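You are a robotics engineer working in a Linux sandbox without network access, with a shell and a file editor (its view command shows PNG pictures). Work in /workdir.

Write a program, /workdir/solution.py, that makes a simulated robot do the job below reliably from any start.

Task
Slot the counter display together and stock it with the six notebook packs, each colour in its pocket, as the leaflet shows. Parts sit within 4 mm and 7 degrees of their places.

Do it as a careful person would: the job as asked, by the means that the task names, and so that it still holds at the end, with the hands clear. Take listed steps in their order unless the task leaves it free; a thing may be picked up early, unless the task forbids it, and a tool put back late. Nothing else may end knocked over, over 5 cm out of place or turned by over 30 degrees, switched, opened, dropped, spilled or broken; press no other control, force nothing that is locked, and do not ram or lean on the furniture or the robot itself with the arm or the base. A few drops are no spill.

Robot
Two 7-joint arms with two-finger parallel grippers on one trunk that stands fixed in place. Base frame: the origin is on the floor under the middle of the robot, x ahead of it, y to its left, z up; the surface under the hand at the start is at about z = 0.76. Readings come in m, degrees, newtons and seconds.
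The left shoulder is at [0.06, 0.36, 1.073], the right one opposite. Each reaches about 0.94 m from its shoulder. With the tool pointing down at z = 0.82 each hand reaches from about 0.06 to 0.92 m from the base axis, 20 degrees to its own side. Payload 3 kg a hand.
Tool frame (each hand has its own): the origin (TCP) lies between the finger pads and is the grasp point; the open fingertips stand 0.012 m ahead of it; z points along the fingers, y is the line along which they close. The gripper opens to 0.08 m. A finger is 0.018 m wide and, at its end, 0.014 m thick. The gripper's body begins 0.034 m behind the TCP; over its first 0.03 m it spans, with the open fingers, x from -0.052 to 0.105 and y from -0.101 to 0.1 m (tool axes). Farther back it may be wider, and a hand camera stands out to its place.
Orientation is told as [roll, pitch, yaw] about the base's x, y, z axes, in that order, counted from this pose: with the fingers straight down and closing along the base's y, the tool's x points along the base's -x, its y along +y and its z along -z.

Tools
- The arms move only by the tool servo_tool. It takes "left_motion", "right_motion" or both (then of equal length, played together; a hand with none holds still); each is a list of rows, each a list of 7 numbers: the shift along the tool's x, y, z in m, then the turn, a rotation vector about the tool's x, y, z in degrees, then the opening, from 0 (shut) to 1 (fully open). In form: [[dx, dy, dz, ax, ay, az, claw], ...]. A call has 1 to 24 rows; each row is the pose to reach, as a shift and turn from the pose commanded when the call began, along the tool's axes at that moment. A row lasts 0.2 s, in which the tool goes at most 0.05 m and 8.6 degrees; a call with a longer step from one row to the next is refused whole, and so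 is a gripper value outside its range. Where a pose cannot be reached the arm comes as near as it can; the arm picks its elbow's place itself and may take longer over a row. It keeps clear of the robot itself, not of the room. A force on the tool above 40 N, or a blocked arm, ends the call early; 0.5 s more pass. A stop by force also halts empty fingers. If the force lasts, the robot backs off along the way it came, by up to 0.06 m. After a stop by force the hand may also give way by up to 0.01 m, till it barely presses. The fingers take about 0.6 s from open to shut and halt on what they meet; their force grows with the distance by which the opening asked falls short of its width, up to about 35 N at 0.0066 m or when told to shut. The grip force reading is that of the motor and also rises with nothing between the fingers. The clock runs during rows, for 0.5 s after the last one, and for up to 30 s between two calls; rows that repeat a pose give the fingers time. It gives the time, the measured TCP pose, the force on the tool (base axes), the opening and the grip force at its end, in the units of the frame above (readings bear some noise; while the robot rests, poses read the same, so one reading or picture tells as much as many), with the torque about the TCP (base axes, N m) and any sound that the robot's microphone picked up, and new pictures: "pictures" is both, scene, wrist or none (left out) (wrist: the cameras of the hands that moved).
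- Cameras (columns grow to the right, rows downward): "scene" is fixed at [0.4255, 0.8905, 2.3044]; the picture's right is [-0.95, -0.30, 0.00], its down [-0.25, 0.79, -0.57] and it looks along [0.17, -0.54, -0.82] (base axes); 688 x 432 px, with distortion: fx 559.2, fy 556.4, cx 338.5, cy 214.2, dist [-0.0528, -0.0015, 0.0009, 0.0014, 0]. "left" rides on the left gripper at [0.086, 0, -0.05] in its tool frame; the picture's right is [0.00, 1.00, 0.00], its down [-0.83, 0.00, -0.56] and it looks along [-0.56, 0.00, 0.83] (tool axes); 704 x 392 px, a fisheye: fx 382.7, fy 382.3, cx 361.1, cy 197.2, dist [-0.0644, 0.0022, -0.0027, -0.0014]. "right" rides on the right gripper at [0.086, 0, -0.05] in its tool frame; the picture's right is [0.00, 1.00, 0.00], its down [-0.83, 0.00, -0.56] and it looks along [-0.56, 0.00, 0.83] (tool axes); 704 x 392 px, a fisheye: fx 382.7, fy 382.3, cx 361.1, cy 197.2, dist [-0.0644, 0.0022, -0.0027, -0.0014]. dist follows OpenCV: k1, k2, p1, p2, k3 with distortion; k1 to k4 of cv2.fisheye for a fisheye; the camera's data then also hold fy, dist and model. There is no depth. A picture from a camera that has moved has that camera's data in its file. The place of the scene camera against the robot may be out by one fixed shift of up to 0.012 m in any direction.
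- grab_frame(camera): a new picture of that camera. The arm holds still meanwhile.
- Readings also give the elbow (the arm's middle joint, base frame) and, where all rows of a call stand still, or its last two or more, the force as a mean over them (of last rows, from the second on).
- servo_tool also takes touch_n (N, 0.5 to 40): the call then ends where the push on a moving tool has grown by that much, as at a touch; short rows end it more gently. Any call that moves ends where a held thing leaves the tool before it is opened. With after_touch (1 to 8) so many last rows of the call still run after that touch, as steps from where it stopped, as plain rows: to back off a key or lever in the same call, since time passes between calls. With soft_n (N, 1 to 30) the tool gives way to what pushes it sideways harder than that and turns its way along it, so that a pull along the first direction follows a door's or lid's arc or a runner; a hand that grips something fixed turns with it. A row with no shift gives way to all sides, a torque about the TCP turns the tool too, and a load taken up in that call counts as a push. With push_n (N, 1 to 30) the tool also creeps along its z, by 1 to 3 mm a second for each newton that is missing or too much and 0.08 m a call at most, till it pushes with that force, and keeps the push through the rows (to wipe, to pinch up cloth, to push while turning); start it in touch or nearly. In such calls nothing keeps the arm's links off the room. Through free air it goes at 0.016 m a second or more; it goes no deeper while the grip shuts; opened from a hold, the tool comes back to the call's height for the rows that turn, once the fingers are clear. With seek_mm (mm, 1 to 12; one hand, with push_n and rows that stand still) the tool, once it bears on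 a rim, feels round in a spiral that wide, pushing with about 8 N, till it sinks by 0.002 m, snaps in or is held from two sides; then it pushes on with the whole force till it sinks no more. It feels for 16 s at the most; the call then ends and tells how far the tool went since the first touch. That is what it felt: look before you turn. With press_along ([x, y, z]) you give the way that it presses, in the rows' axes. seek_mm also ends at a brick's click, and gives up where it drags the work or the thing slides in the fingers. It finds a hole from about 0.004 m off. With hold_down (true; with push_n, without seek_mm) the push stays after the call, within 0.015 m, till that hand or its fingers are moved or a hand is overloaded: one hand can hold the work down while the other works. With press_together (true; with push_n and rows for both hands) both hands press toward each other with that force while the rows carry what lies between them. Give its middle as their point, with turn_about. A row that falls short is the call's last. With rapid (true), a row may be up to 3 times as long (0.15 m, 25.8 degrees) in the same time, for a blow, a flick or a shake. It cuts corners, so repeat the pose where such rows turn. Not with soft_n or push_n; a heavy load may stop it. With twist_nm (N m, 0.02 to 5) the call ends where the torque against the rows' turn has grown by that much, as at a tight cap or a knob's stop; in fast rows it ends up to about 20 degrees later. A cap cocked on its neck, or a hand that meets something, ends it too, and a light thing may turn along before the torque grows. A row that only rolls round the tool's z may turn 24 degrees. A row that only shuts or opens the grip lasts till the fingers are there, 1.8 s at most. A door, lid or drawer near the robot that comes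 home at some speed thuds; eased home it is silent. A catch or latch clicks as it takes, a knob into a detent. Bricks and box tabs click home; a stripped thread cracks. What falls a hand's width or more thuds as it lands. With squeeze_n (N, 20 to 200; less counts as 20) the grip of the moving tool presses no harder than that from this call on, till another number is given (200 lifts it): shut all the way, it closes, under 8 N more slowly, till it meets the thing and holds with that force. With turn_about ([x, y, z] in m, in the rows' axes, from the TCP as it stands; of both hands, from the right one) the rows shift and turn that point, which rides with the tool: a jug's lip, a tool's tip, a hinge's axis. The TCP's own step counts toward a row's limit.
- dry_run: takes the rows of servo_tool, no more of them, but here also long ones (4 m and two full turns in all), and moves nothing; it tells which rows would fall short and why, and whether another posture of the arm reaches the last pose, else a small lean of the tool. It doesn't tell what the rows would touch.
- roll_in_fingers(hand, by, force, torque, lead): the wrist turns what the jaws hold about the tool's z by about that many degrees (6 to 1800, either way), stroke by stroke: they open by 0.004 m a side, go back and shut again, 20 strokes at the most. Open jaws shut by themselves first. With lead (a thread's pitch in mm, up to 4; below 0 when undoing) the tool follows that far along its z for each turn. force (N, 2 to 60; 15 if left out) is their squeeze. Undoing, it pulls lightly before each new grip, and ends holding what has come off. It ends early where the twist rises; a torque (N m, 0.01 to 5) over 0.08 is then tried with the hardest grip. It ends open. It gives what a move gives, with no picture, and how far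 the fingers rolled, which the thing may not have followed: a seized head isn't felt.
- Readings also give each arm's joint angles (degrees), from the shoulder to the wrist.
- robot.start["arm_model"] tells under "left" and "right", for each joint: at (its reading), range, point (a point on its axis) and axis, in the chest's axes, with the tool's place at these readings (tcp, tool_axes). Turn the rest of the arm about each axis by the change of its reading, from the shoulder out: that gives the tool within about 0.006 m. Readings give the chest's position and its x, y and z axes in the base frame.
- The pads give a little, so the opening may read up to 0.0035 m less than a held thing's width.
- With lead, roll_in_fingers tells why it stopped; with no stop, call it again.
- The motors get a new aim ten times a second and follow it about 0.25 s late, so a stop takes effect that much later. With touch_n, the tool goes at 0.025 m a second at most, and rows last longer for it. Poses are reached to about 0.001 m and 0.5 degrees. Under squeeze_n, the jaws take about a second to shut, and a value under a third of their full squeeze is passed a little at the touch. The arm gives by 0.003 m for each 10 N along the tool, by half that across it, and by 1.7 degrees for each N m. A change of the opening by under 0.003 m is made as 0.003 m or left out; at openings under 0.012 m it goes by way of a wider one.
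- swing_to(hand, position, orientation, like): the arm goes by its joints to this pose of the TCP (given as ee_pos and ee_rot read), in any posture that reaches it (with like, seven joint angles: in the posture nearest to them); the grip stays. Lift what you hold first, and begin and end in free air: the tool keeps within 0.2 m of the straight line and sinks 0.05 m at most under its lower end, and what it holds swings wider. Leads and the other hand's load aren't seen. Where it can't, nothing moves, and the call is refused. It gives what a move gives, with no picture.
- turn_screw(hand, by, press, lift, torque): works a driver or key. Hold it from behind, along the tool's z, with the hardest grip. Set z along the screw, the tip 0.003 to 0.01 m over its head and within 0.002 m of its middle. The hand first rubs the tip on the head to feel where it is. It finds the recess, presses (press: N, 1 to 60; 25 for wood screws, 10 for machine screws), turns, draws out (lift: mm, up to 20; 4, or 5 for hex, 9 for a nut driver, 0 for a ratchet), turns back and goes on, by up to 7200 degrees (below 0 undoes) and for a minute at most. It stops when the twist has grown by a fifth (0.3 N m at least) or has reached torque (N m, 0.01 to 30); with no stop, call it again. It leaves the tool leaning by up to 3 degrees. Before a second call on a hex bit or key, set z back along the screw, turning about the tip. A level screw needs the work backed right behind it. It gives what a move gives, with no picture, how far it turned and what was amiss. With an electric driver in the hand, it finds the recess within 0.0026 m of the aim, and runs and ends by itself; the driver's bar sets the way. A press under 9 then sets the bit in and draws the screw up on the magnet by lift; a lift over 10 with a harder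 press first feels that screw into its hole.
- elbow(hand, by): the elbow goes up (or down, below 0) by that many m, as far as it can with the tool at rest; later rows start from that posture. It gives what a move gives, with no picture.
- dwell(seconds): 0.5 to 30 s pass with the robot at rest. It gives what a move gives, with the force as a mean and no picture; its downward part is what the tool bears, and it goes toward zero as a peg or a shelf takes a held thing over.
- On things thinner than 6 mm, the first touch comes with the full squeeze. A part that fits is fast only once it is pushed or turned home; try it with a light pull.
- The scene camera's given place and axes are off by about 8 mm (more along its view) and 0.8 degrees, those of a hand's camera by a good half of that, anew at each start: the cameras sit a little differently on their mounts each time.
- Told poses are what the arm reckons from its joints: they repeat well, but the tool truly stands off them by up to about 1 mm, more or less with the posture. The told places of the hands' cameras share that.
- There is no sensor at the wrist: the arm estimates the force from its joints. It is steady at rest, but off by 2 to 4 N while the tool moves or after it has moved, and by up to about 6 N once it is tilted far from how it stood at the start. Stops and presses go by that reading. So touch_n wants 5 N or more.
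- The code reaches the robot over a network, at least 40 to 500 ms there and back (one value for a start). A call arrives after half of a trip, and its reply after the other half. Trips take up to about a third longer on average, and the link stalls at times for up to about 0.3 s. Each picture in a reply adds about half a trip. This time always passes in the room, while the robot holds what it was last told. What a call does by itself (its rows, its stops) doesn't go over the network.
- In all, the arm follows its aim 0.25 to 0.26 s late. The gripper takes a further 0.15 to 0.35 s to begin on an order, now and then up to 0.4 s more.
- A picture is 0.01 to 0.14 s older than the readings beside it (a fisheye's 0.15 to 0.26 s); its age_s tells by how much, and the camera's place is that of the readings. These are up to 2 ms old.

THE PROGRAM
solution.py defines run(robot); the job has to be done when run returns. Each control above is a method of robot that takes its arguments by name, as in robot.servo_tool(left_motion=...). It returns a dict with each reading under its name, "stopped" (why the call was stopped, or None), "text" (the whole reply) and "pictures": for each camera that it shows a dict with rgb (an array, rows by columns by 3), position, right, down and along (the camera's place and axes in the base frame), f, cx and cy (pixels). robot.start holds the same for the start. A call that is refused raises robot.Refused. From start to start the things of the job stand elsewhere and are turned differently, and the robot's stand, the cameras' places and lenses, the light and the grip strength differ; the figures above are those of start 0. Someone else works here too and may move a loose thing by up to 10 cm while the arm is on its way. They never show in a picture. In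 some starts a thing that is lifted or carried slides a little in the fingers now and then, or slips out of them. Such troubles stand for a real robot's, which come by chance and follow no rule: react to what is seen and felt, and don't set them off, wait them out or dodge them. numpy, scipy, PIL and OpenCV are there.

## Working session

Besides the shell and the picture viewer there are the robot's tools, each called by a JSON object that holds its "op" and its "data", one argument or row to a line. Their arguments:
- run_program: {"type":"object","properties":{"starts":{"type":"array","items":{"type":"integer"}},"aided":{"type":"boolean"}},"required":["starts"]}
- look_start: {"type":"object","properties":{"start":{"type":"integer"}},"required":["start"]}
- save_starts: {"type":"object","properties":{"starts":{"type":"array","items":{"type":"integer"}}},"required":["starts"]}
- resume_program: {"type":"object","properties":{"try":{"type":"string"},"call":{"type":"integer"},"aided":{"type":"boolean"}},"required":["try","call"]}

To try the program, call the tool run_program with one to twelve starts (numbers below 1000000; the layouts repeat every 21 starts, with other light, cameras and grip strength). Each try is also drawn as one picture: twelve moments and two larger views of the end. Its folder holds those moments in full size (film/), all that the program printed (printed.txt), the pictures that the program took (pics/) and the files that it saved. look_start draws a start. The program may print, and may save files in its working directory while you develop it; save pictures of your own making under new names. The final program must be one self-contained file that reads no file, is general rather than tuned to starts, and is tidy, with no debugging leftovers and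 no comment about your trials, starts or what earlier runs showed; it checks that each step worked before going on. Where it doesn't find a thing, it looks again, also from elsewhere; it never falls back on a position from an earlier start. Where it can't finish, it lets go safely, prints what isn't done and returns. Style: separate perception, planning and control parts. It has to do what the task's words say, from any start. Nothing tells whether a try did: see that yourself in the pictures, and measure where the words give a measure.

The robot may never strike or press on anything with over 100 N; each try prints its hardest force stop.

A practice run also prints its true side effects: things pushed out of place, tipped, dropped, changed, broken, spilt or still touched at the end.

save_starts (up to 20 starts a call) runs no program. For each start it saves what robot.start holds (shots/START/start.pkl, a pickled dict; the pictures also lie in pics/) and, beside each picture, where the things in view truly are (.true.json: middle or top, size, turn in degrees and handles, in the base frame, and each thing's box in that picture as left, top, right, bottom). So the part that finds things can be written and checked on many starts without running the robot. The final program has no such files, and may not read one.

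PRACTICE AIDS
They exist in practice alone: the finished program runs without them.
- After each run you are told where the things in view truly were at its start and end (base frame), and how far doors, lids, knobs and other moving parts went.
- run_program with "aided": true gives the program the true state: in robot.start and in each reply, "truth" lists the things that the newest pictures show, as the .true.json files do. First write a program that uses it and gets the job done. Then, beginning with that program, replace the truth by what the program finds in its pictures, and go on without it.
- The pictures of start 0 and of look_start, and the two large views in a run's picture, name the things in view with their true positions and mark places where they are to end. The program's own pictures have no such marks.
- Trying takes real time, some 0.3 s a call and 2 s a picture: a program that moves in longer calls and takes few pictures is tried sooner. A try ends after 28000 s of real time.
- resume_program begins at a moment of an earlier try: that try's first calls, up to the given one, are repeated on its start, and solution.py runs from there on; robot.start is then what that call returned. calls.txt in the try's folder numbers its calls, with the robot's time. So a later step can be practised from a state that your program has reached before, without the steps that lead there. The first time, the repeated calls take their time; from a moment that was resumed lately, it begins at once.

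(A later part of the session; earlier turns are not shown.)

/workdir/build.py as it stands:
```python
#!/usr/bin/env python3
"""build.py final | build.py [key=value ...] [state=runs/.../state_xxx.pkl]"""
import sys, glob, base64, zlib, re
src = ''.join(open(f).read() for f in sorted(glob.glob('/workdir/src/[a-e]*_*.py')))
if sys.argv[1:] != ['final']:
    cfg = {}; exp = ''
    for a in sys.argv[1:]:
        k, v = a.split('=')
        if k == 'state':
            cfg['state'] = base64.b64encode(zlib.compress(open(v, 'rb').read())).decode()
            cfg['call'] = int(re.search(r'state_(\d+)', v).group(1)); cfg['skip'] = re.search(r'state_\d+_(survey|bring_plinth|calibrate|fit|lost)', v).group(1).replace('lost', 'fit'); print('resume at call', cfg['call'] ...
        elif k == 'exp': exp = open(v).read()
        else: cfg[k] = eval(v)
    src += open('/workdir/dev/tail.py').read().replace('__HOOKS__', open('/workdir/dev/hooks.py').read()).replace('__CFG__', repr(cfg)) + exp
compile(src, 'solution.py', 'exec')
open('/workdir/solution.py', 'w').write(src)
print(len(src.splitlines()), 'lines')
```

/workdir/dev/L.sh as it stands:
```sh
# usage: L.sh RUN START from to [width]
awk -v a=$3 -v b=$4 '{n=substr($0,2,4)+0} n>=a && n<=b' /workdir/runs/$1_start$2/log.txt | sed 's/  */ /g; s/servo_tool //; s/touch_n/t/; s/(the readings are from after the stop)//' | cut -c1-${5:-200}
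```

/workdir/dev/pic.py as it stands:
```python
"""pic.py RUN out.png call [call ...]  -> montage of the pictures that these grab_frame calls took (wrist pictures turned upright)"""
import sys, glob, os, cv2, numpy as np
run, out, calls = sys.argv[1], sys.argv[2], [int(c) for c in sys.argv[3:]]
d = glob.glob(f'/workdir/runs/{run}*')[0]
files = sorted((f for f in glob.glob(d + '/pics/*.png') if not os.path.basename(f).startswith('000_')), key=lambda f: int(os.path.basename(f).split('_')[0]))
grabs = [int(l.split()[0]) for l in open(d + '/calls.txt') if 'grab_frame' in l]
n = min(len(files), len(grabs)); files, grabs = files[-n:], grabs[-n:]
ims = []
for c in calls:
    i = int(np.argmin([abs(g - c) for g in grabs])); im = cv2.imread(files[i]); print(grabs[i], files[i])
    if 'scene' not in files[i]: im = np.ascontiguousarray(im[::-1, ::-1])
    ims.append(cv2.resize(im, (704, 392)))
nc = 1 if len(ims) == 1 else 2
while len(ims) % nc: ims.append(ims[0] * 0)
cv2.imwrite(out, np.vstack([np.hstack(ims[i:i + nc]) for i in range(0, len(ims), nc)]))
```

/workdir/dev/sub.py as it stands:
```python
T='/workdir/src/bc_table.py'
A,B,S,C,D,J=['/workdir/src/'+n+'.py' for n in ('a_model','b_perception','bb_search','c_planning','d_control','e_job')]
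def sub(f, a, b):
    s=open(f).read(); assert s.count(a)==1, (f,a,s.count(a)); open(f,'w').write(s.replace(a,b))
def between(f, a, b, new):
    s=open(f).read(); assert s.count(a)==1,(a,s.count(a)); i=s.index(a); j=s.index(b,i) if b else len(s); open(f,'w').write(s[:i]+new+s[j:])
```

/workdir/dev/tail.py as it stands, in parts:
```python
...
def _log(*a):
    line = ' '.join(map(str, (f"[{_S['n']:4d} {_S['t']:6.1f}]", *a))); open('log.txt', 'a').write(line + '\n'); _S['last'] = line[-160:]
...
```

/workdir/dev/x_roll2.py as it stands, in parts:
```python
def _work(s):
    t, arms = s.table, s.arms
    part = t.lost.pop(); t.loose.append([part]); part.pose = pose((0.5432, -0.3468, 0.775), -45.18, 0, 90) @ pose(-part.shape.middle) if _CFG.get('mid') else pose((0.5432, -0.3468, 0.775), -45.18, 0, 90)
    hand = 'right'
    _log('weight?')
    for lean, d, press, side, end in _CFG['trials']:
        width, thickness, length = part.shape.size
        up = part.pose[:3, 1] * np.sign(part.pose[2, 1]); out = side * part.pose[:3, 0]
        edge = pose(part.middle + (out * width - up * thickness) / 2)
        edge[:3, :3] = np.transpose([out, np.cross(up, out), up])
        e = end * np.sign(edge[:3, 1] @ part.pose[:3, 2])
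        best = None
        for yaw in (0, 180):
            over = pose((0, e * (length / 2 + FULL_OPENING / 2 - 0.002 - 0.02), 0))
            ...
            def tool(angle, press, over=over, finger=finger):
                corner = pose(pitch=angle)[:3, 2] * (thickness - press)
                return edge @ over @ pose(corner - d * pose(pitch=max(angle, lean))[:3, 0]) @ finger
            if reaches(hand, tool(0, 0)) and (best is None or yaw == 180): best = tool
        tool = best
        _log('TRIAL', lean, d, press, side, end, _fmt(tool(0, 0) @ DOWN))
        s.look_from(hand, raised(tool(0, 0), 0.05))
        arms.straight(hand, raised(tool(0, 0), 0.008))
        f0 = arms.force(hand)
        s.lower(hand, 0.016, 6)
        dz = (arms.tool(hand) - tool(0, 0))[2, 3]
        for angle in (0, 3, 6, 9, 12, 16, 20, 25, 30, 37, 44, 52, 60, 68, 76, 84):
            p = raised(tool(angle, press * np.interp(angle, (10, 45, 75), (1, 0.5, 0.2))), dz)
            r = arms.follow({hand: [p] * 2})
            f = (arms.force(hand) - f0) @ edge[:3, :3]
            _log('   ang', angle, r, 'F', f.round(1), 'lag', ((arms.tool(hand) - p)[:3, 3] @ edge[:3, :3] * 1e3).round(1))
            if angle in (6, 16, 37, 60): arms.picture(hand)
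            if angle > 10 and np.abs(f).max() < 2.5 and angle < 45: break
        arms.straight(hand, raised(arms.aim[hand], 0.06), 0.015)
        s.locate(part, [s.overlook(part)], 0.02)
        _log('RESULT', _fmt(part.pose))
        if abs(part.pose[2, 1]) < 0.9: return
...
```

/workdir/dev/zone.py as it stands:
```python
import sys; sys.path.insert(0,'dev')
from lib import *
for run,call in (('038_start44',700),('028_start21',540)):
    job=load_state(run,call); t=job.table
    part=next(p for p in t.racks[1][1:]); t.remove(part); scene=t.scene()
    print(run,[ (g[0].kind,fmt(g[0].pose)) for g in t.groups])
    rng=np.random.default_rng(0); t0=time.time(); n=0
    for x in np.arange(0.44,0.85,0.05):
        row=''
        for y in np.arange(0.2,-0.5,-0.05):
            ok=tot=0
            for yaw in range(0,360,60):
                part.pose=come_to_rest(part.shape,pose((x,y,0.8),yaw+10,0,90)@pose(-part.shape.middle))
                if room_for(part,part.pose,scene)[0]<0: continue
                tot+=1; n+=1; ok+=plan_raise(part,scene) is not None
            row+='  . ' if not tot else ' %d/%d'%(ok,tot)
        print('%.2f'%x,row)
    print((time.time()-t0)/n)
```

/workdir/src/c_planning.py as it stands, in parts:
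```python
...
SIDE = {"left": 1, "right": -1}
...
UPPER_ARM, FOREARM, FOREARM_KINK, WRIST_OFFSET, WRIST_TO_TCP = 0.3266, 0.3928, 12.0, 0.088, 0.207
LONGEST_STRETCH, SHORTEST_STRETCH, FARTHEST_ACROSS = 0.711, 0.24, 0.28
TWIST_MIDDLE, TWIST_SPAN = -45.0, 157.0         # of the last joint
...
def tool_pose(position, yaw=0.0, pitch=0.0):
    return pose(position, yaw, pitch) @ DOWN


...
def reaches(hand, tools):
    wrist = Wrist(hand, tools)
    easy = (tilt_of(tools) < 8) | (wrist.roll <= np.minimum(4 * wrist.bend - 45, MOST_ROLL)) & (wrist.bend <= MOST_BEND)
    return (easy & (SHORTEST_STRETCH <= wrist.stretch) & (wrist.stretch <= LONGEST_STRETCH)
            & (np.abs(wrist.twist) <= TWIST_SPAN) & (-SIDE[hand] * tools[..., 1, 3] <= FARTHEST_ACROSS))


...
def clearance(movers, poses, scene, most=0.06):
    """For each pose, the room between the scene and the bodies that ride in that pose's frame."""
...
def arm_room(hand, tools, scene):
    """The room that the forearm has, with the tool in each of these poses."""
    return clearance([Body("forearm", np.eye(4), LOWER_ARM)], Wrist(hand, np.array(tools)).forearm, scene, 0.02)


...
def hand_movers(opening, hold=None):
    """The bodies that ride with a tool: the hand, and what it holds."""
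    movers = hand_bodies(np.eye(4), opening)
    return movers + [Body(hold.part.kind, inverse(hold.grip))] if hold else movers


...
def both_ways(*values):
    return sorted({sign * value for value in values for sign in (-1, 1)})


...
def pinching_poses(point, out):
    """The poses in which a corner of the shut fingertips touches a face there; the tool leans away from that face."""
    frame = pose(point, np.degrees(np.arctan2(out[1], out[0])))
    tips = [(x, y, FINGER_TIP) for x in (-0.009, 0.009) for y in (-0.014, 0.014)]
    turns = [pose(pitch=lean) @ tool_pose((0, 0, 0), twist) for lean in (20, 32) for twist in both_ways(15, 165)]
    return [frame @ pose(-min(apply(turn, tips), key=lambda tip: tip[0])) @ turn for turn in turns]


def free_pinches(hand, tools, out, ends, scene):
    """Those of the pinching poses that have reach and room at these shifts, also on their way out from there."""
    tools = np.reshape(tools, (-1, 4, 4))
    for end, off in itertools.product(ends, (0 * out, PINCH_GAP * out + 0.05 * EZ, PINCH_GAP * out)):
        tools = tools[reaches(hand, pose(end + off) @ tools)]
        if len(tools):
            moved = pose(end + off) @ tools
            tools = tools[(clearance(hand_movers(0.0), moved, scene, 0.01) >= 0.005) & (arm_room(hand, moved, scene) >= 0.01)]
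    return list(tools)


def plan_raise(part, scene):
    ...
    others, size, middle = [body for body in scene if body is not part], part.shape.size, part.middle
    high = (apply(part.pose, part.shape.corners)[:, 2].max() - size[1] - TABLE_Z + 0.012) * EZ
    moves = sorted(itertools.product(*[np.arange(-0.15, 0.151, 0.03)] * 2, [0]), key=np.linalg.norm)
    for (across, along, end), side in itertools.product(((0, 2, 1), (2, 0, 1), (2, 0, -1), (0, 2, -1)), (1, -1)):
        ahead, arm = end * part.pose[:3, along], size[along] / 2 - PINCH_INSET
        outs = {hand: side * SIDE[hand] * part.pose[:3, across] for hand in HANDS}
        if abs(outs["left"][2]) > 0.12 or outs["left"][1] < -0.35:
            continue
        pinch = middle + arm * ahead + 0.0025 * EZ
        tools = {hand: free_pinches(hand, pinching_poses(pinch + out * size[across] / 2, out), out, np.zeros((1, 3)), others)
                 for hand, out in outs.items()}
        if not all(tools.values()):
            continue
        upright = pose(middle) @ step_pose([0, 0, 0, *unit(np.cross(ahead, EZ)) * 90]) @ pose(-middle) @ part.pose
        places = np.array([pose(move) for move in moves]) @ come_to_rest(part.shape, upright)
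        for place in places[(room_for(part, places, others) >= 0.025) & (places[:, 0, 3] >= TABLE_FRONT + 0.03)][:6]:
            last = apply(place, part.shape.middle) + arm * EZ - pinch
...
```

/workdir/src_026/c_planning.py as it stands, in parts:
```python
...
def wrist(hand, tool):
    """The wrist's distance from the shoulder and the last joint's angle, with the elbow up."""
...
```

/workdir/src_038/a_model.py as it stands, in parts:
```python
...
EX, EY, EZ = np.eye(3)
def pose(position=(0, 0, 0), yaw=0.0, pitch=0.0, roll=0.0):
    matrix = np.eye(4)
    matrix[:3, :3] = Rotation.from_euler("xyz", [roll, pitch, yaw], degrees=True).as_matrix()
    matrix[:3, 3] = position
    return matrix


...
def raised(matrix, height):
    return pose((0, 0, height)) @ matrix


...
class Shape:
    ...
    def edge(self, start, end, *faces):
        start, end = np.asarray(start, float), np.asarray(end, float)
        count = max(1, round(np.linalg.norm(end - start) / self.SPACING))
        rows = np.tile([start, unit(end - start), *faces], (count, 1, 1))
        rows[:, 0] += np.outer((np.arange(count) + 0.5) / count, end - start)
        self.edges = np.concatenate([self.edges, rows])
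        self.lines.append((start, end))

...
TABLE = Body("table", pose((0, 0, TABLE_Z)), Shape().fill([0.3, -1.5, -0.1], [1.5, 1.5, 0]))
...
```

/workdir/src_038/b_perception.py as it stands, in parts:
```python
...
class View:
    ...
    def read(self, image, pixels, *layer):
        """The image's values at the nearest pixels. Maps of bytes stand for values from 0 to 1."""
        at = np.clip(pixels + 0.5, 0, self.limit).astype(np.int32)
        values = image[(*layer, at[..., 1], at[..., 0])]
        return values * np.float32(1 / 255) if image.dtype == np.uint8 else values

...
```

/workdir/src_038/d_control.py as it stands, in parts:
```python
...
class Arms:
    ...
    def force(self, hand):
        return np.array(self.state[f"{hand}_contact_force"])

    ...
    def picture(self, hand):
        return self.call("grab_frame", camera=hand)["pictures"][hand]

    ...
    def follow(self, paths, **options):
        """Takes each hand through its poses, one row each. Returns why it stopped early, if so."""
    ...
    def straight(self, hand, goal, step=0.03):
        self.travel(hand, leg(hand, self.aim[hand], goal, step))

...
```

```bash
cd /workdir && python - <<'E'
s=open('dev/x_roll2.py').read()
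a=s.index("        for angle in (0, 3, 6"); b=s.index("        arms.straight(hand, raised(arms.aim[hand], 0.06), 0.015)")
s=s[:a]+'''        ps = [raised(tool(angle, press * np.interp(angle, (10, 45, 75), (1, 0.7, 0.3))), dz) for angle in angles]
        r = arms.follow({hand: ps})
        _log('   done', r, 'F', ((arms.force(hand) - f0) @ edge[:3, :3]).round(1)); arms.picture(hand)
'''+s[b:]
s=s.replace("for lean, d, press, side, end in","for lean, d, press, side, end, angles in")
open('dev/x_roll2.py','w').write(s)
E
python build.py state=runs/042_start13/state_0042_lost.pkl exp=dev/x_roll2.py "trials=[(3,.006,.006,1,1,(0,0,25,50,75,85)),(3,.004,.007,1,1,(0,0,40,80))]"
```

```text
resume at call 42
3205 lines
```

{"op": "resume_program", "data": {
  "try": "042_start13",
  "call": 42
}}

```text
start 13: the program ran to its end; ended at 191 s after 41 calls; force stops 2, the hardest at 43 N; side effects: none; picture: runs/046_start13/film.png
truly, at the start (base frame, m): display plinth middle [0.747, 0.031, 0.773], turned -91.0 degrees; stepped side panel middle [0.753, 0.398, 0.842], turned -87.0 degrees; stepped side panel middle [0.793, 0.4, 0.842], turned -87.0 degrees; stepped side panel middle [0.832, 0.402, 0.842], turned -87.0 degrees; price board middle [0.593, 0.38, 0.788], turned -87.0 degrees; low cross board middle [0.673, 0.385, 0.803], turned -87.0 degrees; high cross board middle [0.713, 0.387, 0.818], turned -87.0 degrees; tall cross board middle [0.873, 0.395, 0.833], turned -87.0 degrees; low riser middle [0.566, 0.045, 0.775], turned 84.0 degrees; low riser middle [0.511, 0.157, 0.775], turned 20.0 degrees; tall riser middle [0.54, -0.163, 0.79], turned -40.0 degrees; tall riser middle [0.474, 0.071, 0.79], turned 14.0 degrees; blue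 notebook pack middle [0.724, -0.351, 0.839], turned -81.0 degrees; orange notebook pack middle [0.764, -0.214, 0.839], turned -81.0 degrees; red notebook pack middle [0.645, -0.232, 0.839], turned -81.0 degrees; green notebook pack middle [0.783, -0.342, 0.839], turned -81.0 degrees
truly, at the end (base frame, m): display plinth middle [0.747, 0.031, 0.773], turned -91.0 degrees; stepped side panel middle [0.753, 0.398, 0.842], turned -87.0 degrees; stepped side panel middle [0.793, 0.4, 0.842], turned -87.0 degrees; stepped side panel middle [0.832, 0.402, 0.842], turned -87.0 degrees; price board middle [0.593, 0.38, 0.788], turned -87.0 degrees; low cross board middle [0.673, 0.385, 0.803], turned -87.0 degrees; high cross board middle [0.713, 0.387, 0.818], turned -87.0 degrees; tall cross board middle [0.873, 0.395, 0.833], turned -87.0 degrees; low riser middle [0.566, 0.045, 0.775], turned 84.0 degrees; low riser middle [0.511, 0.157, 0.775], turned 20.0 degrees; tall riser middle [0.54, -0.163, 0.79], turned -40.0 degrees; tall riser middle [0.474, 0.071, 0.79], turned 14.0 degrees; blue notebook pack middle [0.724, -0.351, 0.839], turned -81.0 degrees; orange notebook pack middle [0.764, -0.214, 0.839], turned -81.0 degrees; red notebook pack middle [0.499, -0.422, 0.775], turned -31.0 degrees; green notebook pack middle [0.783, -0.342, 0.839], turned -81.0 degrees
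The display is built and stocked.
[  77  181.8] RESULT (534.3 -356.2 775.0 | 90.00 -0.00 -30.95)
```

```bash
cd /workdir && bash dev/L.sh 046 13 20 300 170
```

```text
[ 42 104.2] weight?
[ 42 104.2] TRIAL 3 0.006 0.006 1 1 (464.0 -501.1 801.8 | 0.00 -3.00 134.82)
[ 47 114.8] . {'t': 6} STOP row 9 (right hand): the force on the tool passed its limit a r [ 0.4645 -0.5008 0.802 ] F[3.1, -0.6, 0.8] w0.0796
[ 47 114.8] lower 16.0 left 8.4
[ 48 117.0] . {} STOP row 6 (right hand): the force on the tool passed its limit a r [ 0.4933 -0.5254 0.7976] F[1.8, 0.7, -0.5] w0.0796
[ 48 117.0] done stopped in row 6 (right hand): the force on the tool passed its limit at 43 N ; the commanded pose is now the measured one F [-0.8 -1.1 -1.3]
[ 53 128.6] confirm pack False (0.00 0.00 0.00 | 0.00 0.00 0.00) sup 0.09
[ 53 128.6] SLIP/LOST red pack (543.2 -346.8 775.0 | 90.00 0.00 -45.18)
[ 66 151.1] confirm tall riser True (1.08 -5.94 0.00 | -0.00 -0.00 0.14) sup 0.94
[ 66 151.1] confirm pack True (2.21 1.03 1.03 | -0.32 -0.24 0.98) sup 0.76
[ 66 151.1] FOUND red pack 4 (537.8 -358.1 775.0 | 90.00 0.00 -32.22) rel (394.5 -199.7 15.0 | 90.00 -0.00 58.72) sup 0.76
[ 66 151.1] RESULT (537.8 -358.1 775.0 | 90.00 0.00 -32.22)
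[ 66 151.1] TRIAL 3 0.004 0.007 1 1 (496.9 -527.3 801.7 | 0.00 -3.00 147.78)
[ 71 167.9] . {'t': 6} STOP row 12 (right hand): touch r [ 0.4971 -0.5269 0.8016] F[2.0, -1.4, -0.4] w0.0796
[ 71 167.9] lower 16.0 left 7.0
[ 72 169.4] done None F [-0.3 -0.1 0.7]
[ 77 181.8] confirm pack True (-3.98 -0.00 0.28 | 0.00 1.27 0.00) sup 0.63
[ 77 181.8] RESULT (534.3 -356.2 775.0 | 90.00 -0.00 -30.95)
[ 83 190.9] end; cpu 7
```

```bash
cd /workdir && python dev/pic.py 046_start13 v/a.png 45 49 69 73
```

```text
45 /workdir/runs/046_start13/pics/060_right.png
49 /workdir/runs/046_start13/pics/065_right.png
69 /workdir/runs/046_start13/pics/089_right.png
73 /workdir/runs/046_start13/pics/093_right.png
```

View /workdir/v/a.png

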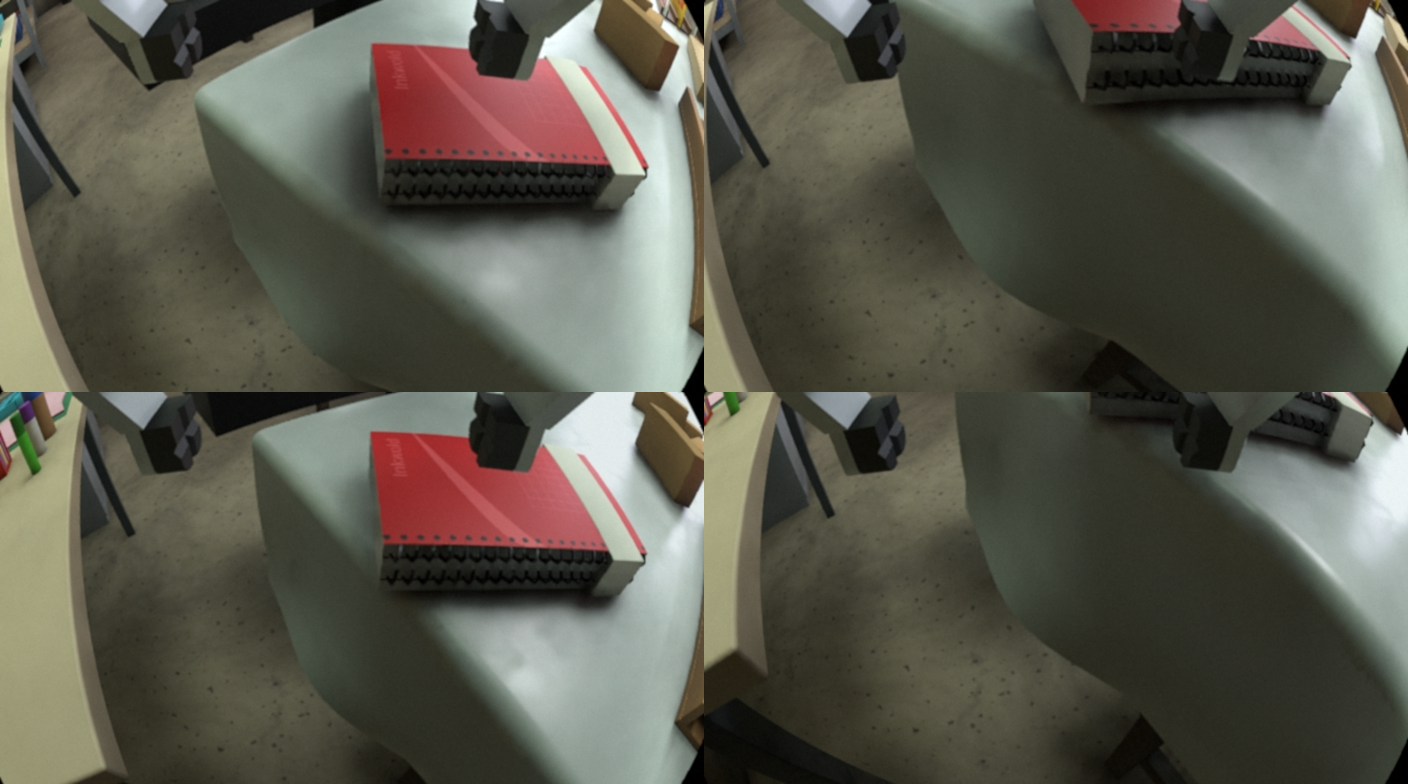

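```bash
cd /workdir && sed -i 's/s.locate(part, \[s.overlook(part)\], 0.02)/s.locate(part, [s.overlook(part)], 0.03)/' dev/x_roll2.py && python build.py state=runs/042_start13/state_0042_lost.pkl exp=dev/x_roll2.py "trials=[(15,.008,.005,1,1,(0,0,20,42,65,85)),(15,.010,.005,-1,1,(0,0,20,42,65,85)),(22,.012,.005,1,1,(0,0,15,30,45,60,75,85)),(10,.007,.004,-1,1,(0,0,15,30,45,60,75,85))]"
```

```text
resume at call 42
3205 lines
```

{"op": "resume_program", "data": {
  "try": "042_start13",
  "call": 42
}}

```text
start 13: the program ran to its end; ended at 130 s after 11 calls; force stops 0; side effects: none; picture: runs/047_start13/film.png
truly, at the start (base frame, m): display plinth middle [0.747, 0.031, 0.773], turned -91.0 degrees; stepped side panel middle [0.753, 0.398, 0.842], turned -87.0 degrees; stepped side panel middle [0.793, 0.4, 0.842], turned -87.0 degrees; stepped side panel middle [0.832, 0.402, 0.842], turned -87.0 degrees; price board middle [0.593, 0.38, 0.788], turned -87.0 degrees; low cross board middle [0.673, 0.385, 0.803], turned -87.0 degrees; high cross board middle [0.713, 0.387, 0.818], turned -87.0 degrees; tall cross board middle [0.873, 0.395, 0.833], turned -87.0 degrees; low riser middle [0.566, 0.045, 0.775], turned 84.0 degrees; low riser middle [0.511, 0.157, 0.775], turned 20.0 degrees; tall riser middle [0.54, -0.163, 0.79], turned -40.0 degrees; tall riser middle [0.474, 0.071, 0.79], turned 14.0 degrees; blue notebook pack middle [0.724, -0.351, 0.839], turned -81.0 degrees; orange notebook pack middle [0.764, -0.214, 0.839], turned -81.0 degrees; red notebook pack middle [0.645, -0.232, 0.839], turned -81.0 degrees; green notebook pack middle [0.783, -0.342, 0.839], turned -81.0 degrees
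truly, at the end (base frame, m): display plinth middle [0.747, 0.031, 0.773], turned -91.0 degrees; stepped side panel middle [0.753, 0.398, 0.842], turned -87.0 degrees; stepped side panel middle [0.793, 0.4, 0.842], turned -87.0 degrees; stepped side panel middle [0.832, 0.402, 0.842], turned -87.0 degrees; price board middle [0.593, 0.38, 0.788], turned -87.0 degrees; low cross board middle [0.673, 0.385, 0.803], turned -87.0 degrees; high cross board middle [0.713, 0.387, 0.818], turned -87.0 degrees; tall cross board middle [0.873, 0.395, 0.833], turned -87.0 degrees; low riser middle [0.566, 0.045, 0.775], turned 84.0 degrees; low riser middle [0.511, 0.157, 0.775], turned 20.0 degrees; tall riser middle [0.54, -0.163, 0.79], turned -40.0 degrees; tall riser middle [0.474, 0.071, 0.79], turned 14.0 degrees; blue notebook pack middle [0.724, -0.351, 0.839], turned -81.0 degrees; orange notebook pack middle [0.764, -0.214, 0.839], turned -81.0 degrees; red notebook pack middle [0.491, -0.399, 0.775], turned -45.0 degrees; green notebook pack middle [0.783, -0.342, 0.839], turned -81.0 degrees
 "solution.py", line 3165, in run
  File "solution.py", line 3010, in run
  File "solution.py", line 3192, in _work
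TypeError: 'NoneType' object is not callable
```

```bash
cd /workdir && bash dev/L.sh 047 13 20 300 170
```

```text
[ 42 104.2] weight?
[ 42 104.2] TRIAL 15 0.008 0.005 1 1 (464.3 -501.5 801.3 | 0.00 -15.00 134.82)
[ 47 115.3] . {'t': 6} STOP row 11 (right hand): touch r [ 0.4654 -0.5018 0.8011] F[2.2, 0.5, 1.6] w0.0796
[ 47 115.3] lower 16.0 left 7.6
[ 48 117.3] done None F [-0.5 0.5 0.7]
[ 53 129.1] confirm pack True (-1.15 -0.00 -0.48 | -0.00 0.18 0.00) sup 0.81
[ 53 129.1] RESULT (542.7 -345.7 775.0 | 90.00 -0.00 -45.00)
[ 53 129.1] EXC Traceback (most recent call last):
[ 53 129.1] end; cpu 0
```

```bash
cd /workdir && python - <<'E'
exec(open('dev/sub.py').read())
sub(C,"""    turns = [pose(pitch=lean) @ tool_pose((0, 0, 0), twist) for lean in (20, 32) for twist in both_ways(15, 165)]
""","""    turns = [pose(yaw=swing, pitch=lean) @ tool_pose((0, 0, 0), twist - swing)
             for lean in (20, 32, 42) for swing in (0, -35, 35) for twist in both_ways(12, 168)]
""")
sub(C,"& (-SIDE[hand] * tools[..., 1, 3] <= FARTHEST_ACROSS))","& (SIDE[hand] * wrist.forearm[..., 1, 3] >= -FARTHEST_ACROSS))")
sub(C,"0.711, 0.24, 0.28","0.711, 0.24, 0.22")
sub(C,"""            tools = tools[(clearance(hand_movers(0.0), moved, scene, 0.01) >= 0.005) & (arm_room(hand, moved, scene) >= 0.01)]
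""","""            rooms = (clearance(hand_movers(0.0), moved, bodies, 0.01) for bodies in (scene, [TABLE]))
            tools = tools[(next(rooms) >= 0.005) & (next(rooms) >= 0.001) & (arm_room(hand, moved, scene) >= 0.01)]
""")
sub(C,"pinch = middle + arm * ahead + 0.0025 * EZ","pinch = middle + arm * ahead + 0.004 * EZ")
E
sed -i 's/np.arange(0.2,-0.5,-0.05)/np.r_[np.arange(0.1,-0.15,-0.05),np.arange(-0.3,-0.46,-0.05)]/; s/(0.44,0.85,0.05)/(0.44,0.85,0.04)/; s/range(0,360,60)/range(0,180,30)/' dev/zone.py; timeout 550 python -u dev/zone.py | cut -c1-150
```

```text
038_start44 [('plinth', '(513.5 -60.2 760.0 | 0.00 -0.00 -89.56)'), ('board rack', '(744.3 258.1 760.0 | 0.00 -0.00 -95.91)'), ('pack rack', '(712.0 -
0.44   .   .   .   .   .  3/6 2/6 2/6 1/6
0.48   .   .   .   .   .  0/6 0/6 2/6 0/6
0.52   .   .   .   .   .  0/6 0/6 0/6 0/6
0.56   .   .   .   .   .  0/2 0/2 0/2 0/2
0.60   .   .   .   .   .   .   .   .   . 
0.64   .   .   .   .   .   .   .   .   . 
0.68  0/1 0/1 0/1 1/1 0/1  .   .   .   . 
0.72   .  0/6 0/6 1/6 0/6  .   .   .   . 
0.76   .  0/6 0/6 2/6 0/6  .   .   .   . 
0.80   .  0/6 1/6 2/6 0/6  .   .   .   . 
0.84   .  0/6 0/6 1/6 0/6  .   .   .   . 
0.3274339391381701
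028_start21 [('plinth', '(533.3 -53.2 760.0 | -0.00 0.00 -91.53)'), ('board rack', '(690.0 266.2 760.0 | -0.00 0.00 -90.16)'), ('pack rack', '(749.6 -
0.44   .   .   .   .   .  5/6 3/6 3/6 2/6
0.48   .   .   .   .   .  1/6 2/6 3/6 1/6
0.52   .   .   .   .   .  1/6 1/6 2/6 1/6
0.56   .   .   .   .   .  0/6 0/6 1/6 1/6
0.60   .   .   .   .   .  0/1 0/1 1/1 0/2
0.64   .   .   .   .   .   .   .   .   . 
0.68   .   .   .   .   .   .   .   .   . 
0.72  0/1 0/5 0/6 0/6 0/6  .   .   .   . 
0.76  0/1 0/6 0/6 0/6 0/6  .   .   .   . 
0.80  0/1 0/6 0/6 0/6 0/6  .   .   .   . 
0.84  0/2 0/6 0/6 0/6 0/6  .   .   .   . 
0.35266343752543133
```

```bash
cd /workdir; ls; wc -l src/*.py; ls dev
```

```text
build.py
dev
pics
runs
shots
solution.py
src
src_026
src_027
src_028
src_029a
src_030
src_031
src_038
start0
v
   440 src/a_model.py
   447 src/b_perception.py
   251 src/bb_search.py
   206 src/bc_table.py
   745 src/c_planning.py
   132 src/d_control.py
   795 src/e_job.py
  3016 total
L.sh
base.py
c1.py
c2.py
c3.py
c4.py
cover.py
dbg2.py
dbg3.py
dbg4.py
dbg5.py
dbg_carry.py
ev.sh
fk.py
h1.py
h2.py
h3.py
he0_left.npy
he0_right.npy
hooks.py
last.sh
lay.py
layouts.pkl
lib.py
m1.py
m2.py
m3.py
m4.py
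m5.py
m6.py
m7.py
meas.py
mini.py
paper.py
pfit.py
pic.py
pp.sh
s2.py
show.py
slips.py
sub.py
survey_old.py
t1.py
t10.py
t11.py
t12.py
t13.py
t14.py
t2.py
t20.py
t3.py
t4.py
t5.py
t6.py
t7.py
t8.py
t9.py
tail.py
why.py
x_board.py
x_down.py
x_drop.py
x_grip.py
x_press.py
x_roll.py
x_roll2.py
x_roll3.py
x_turn.py
zone.py
```

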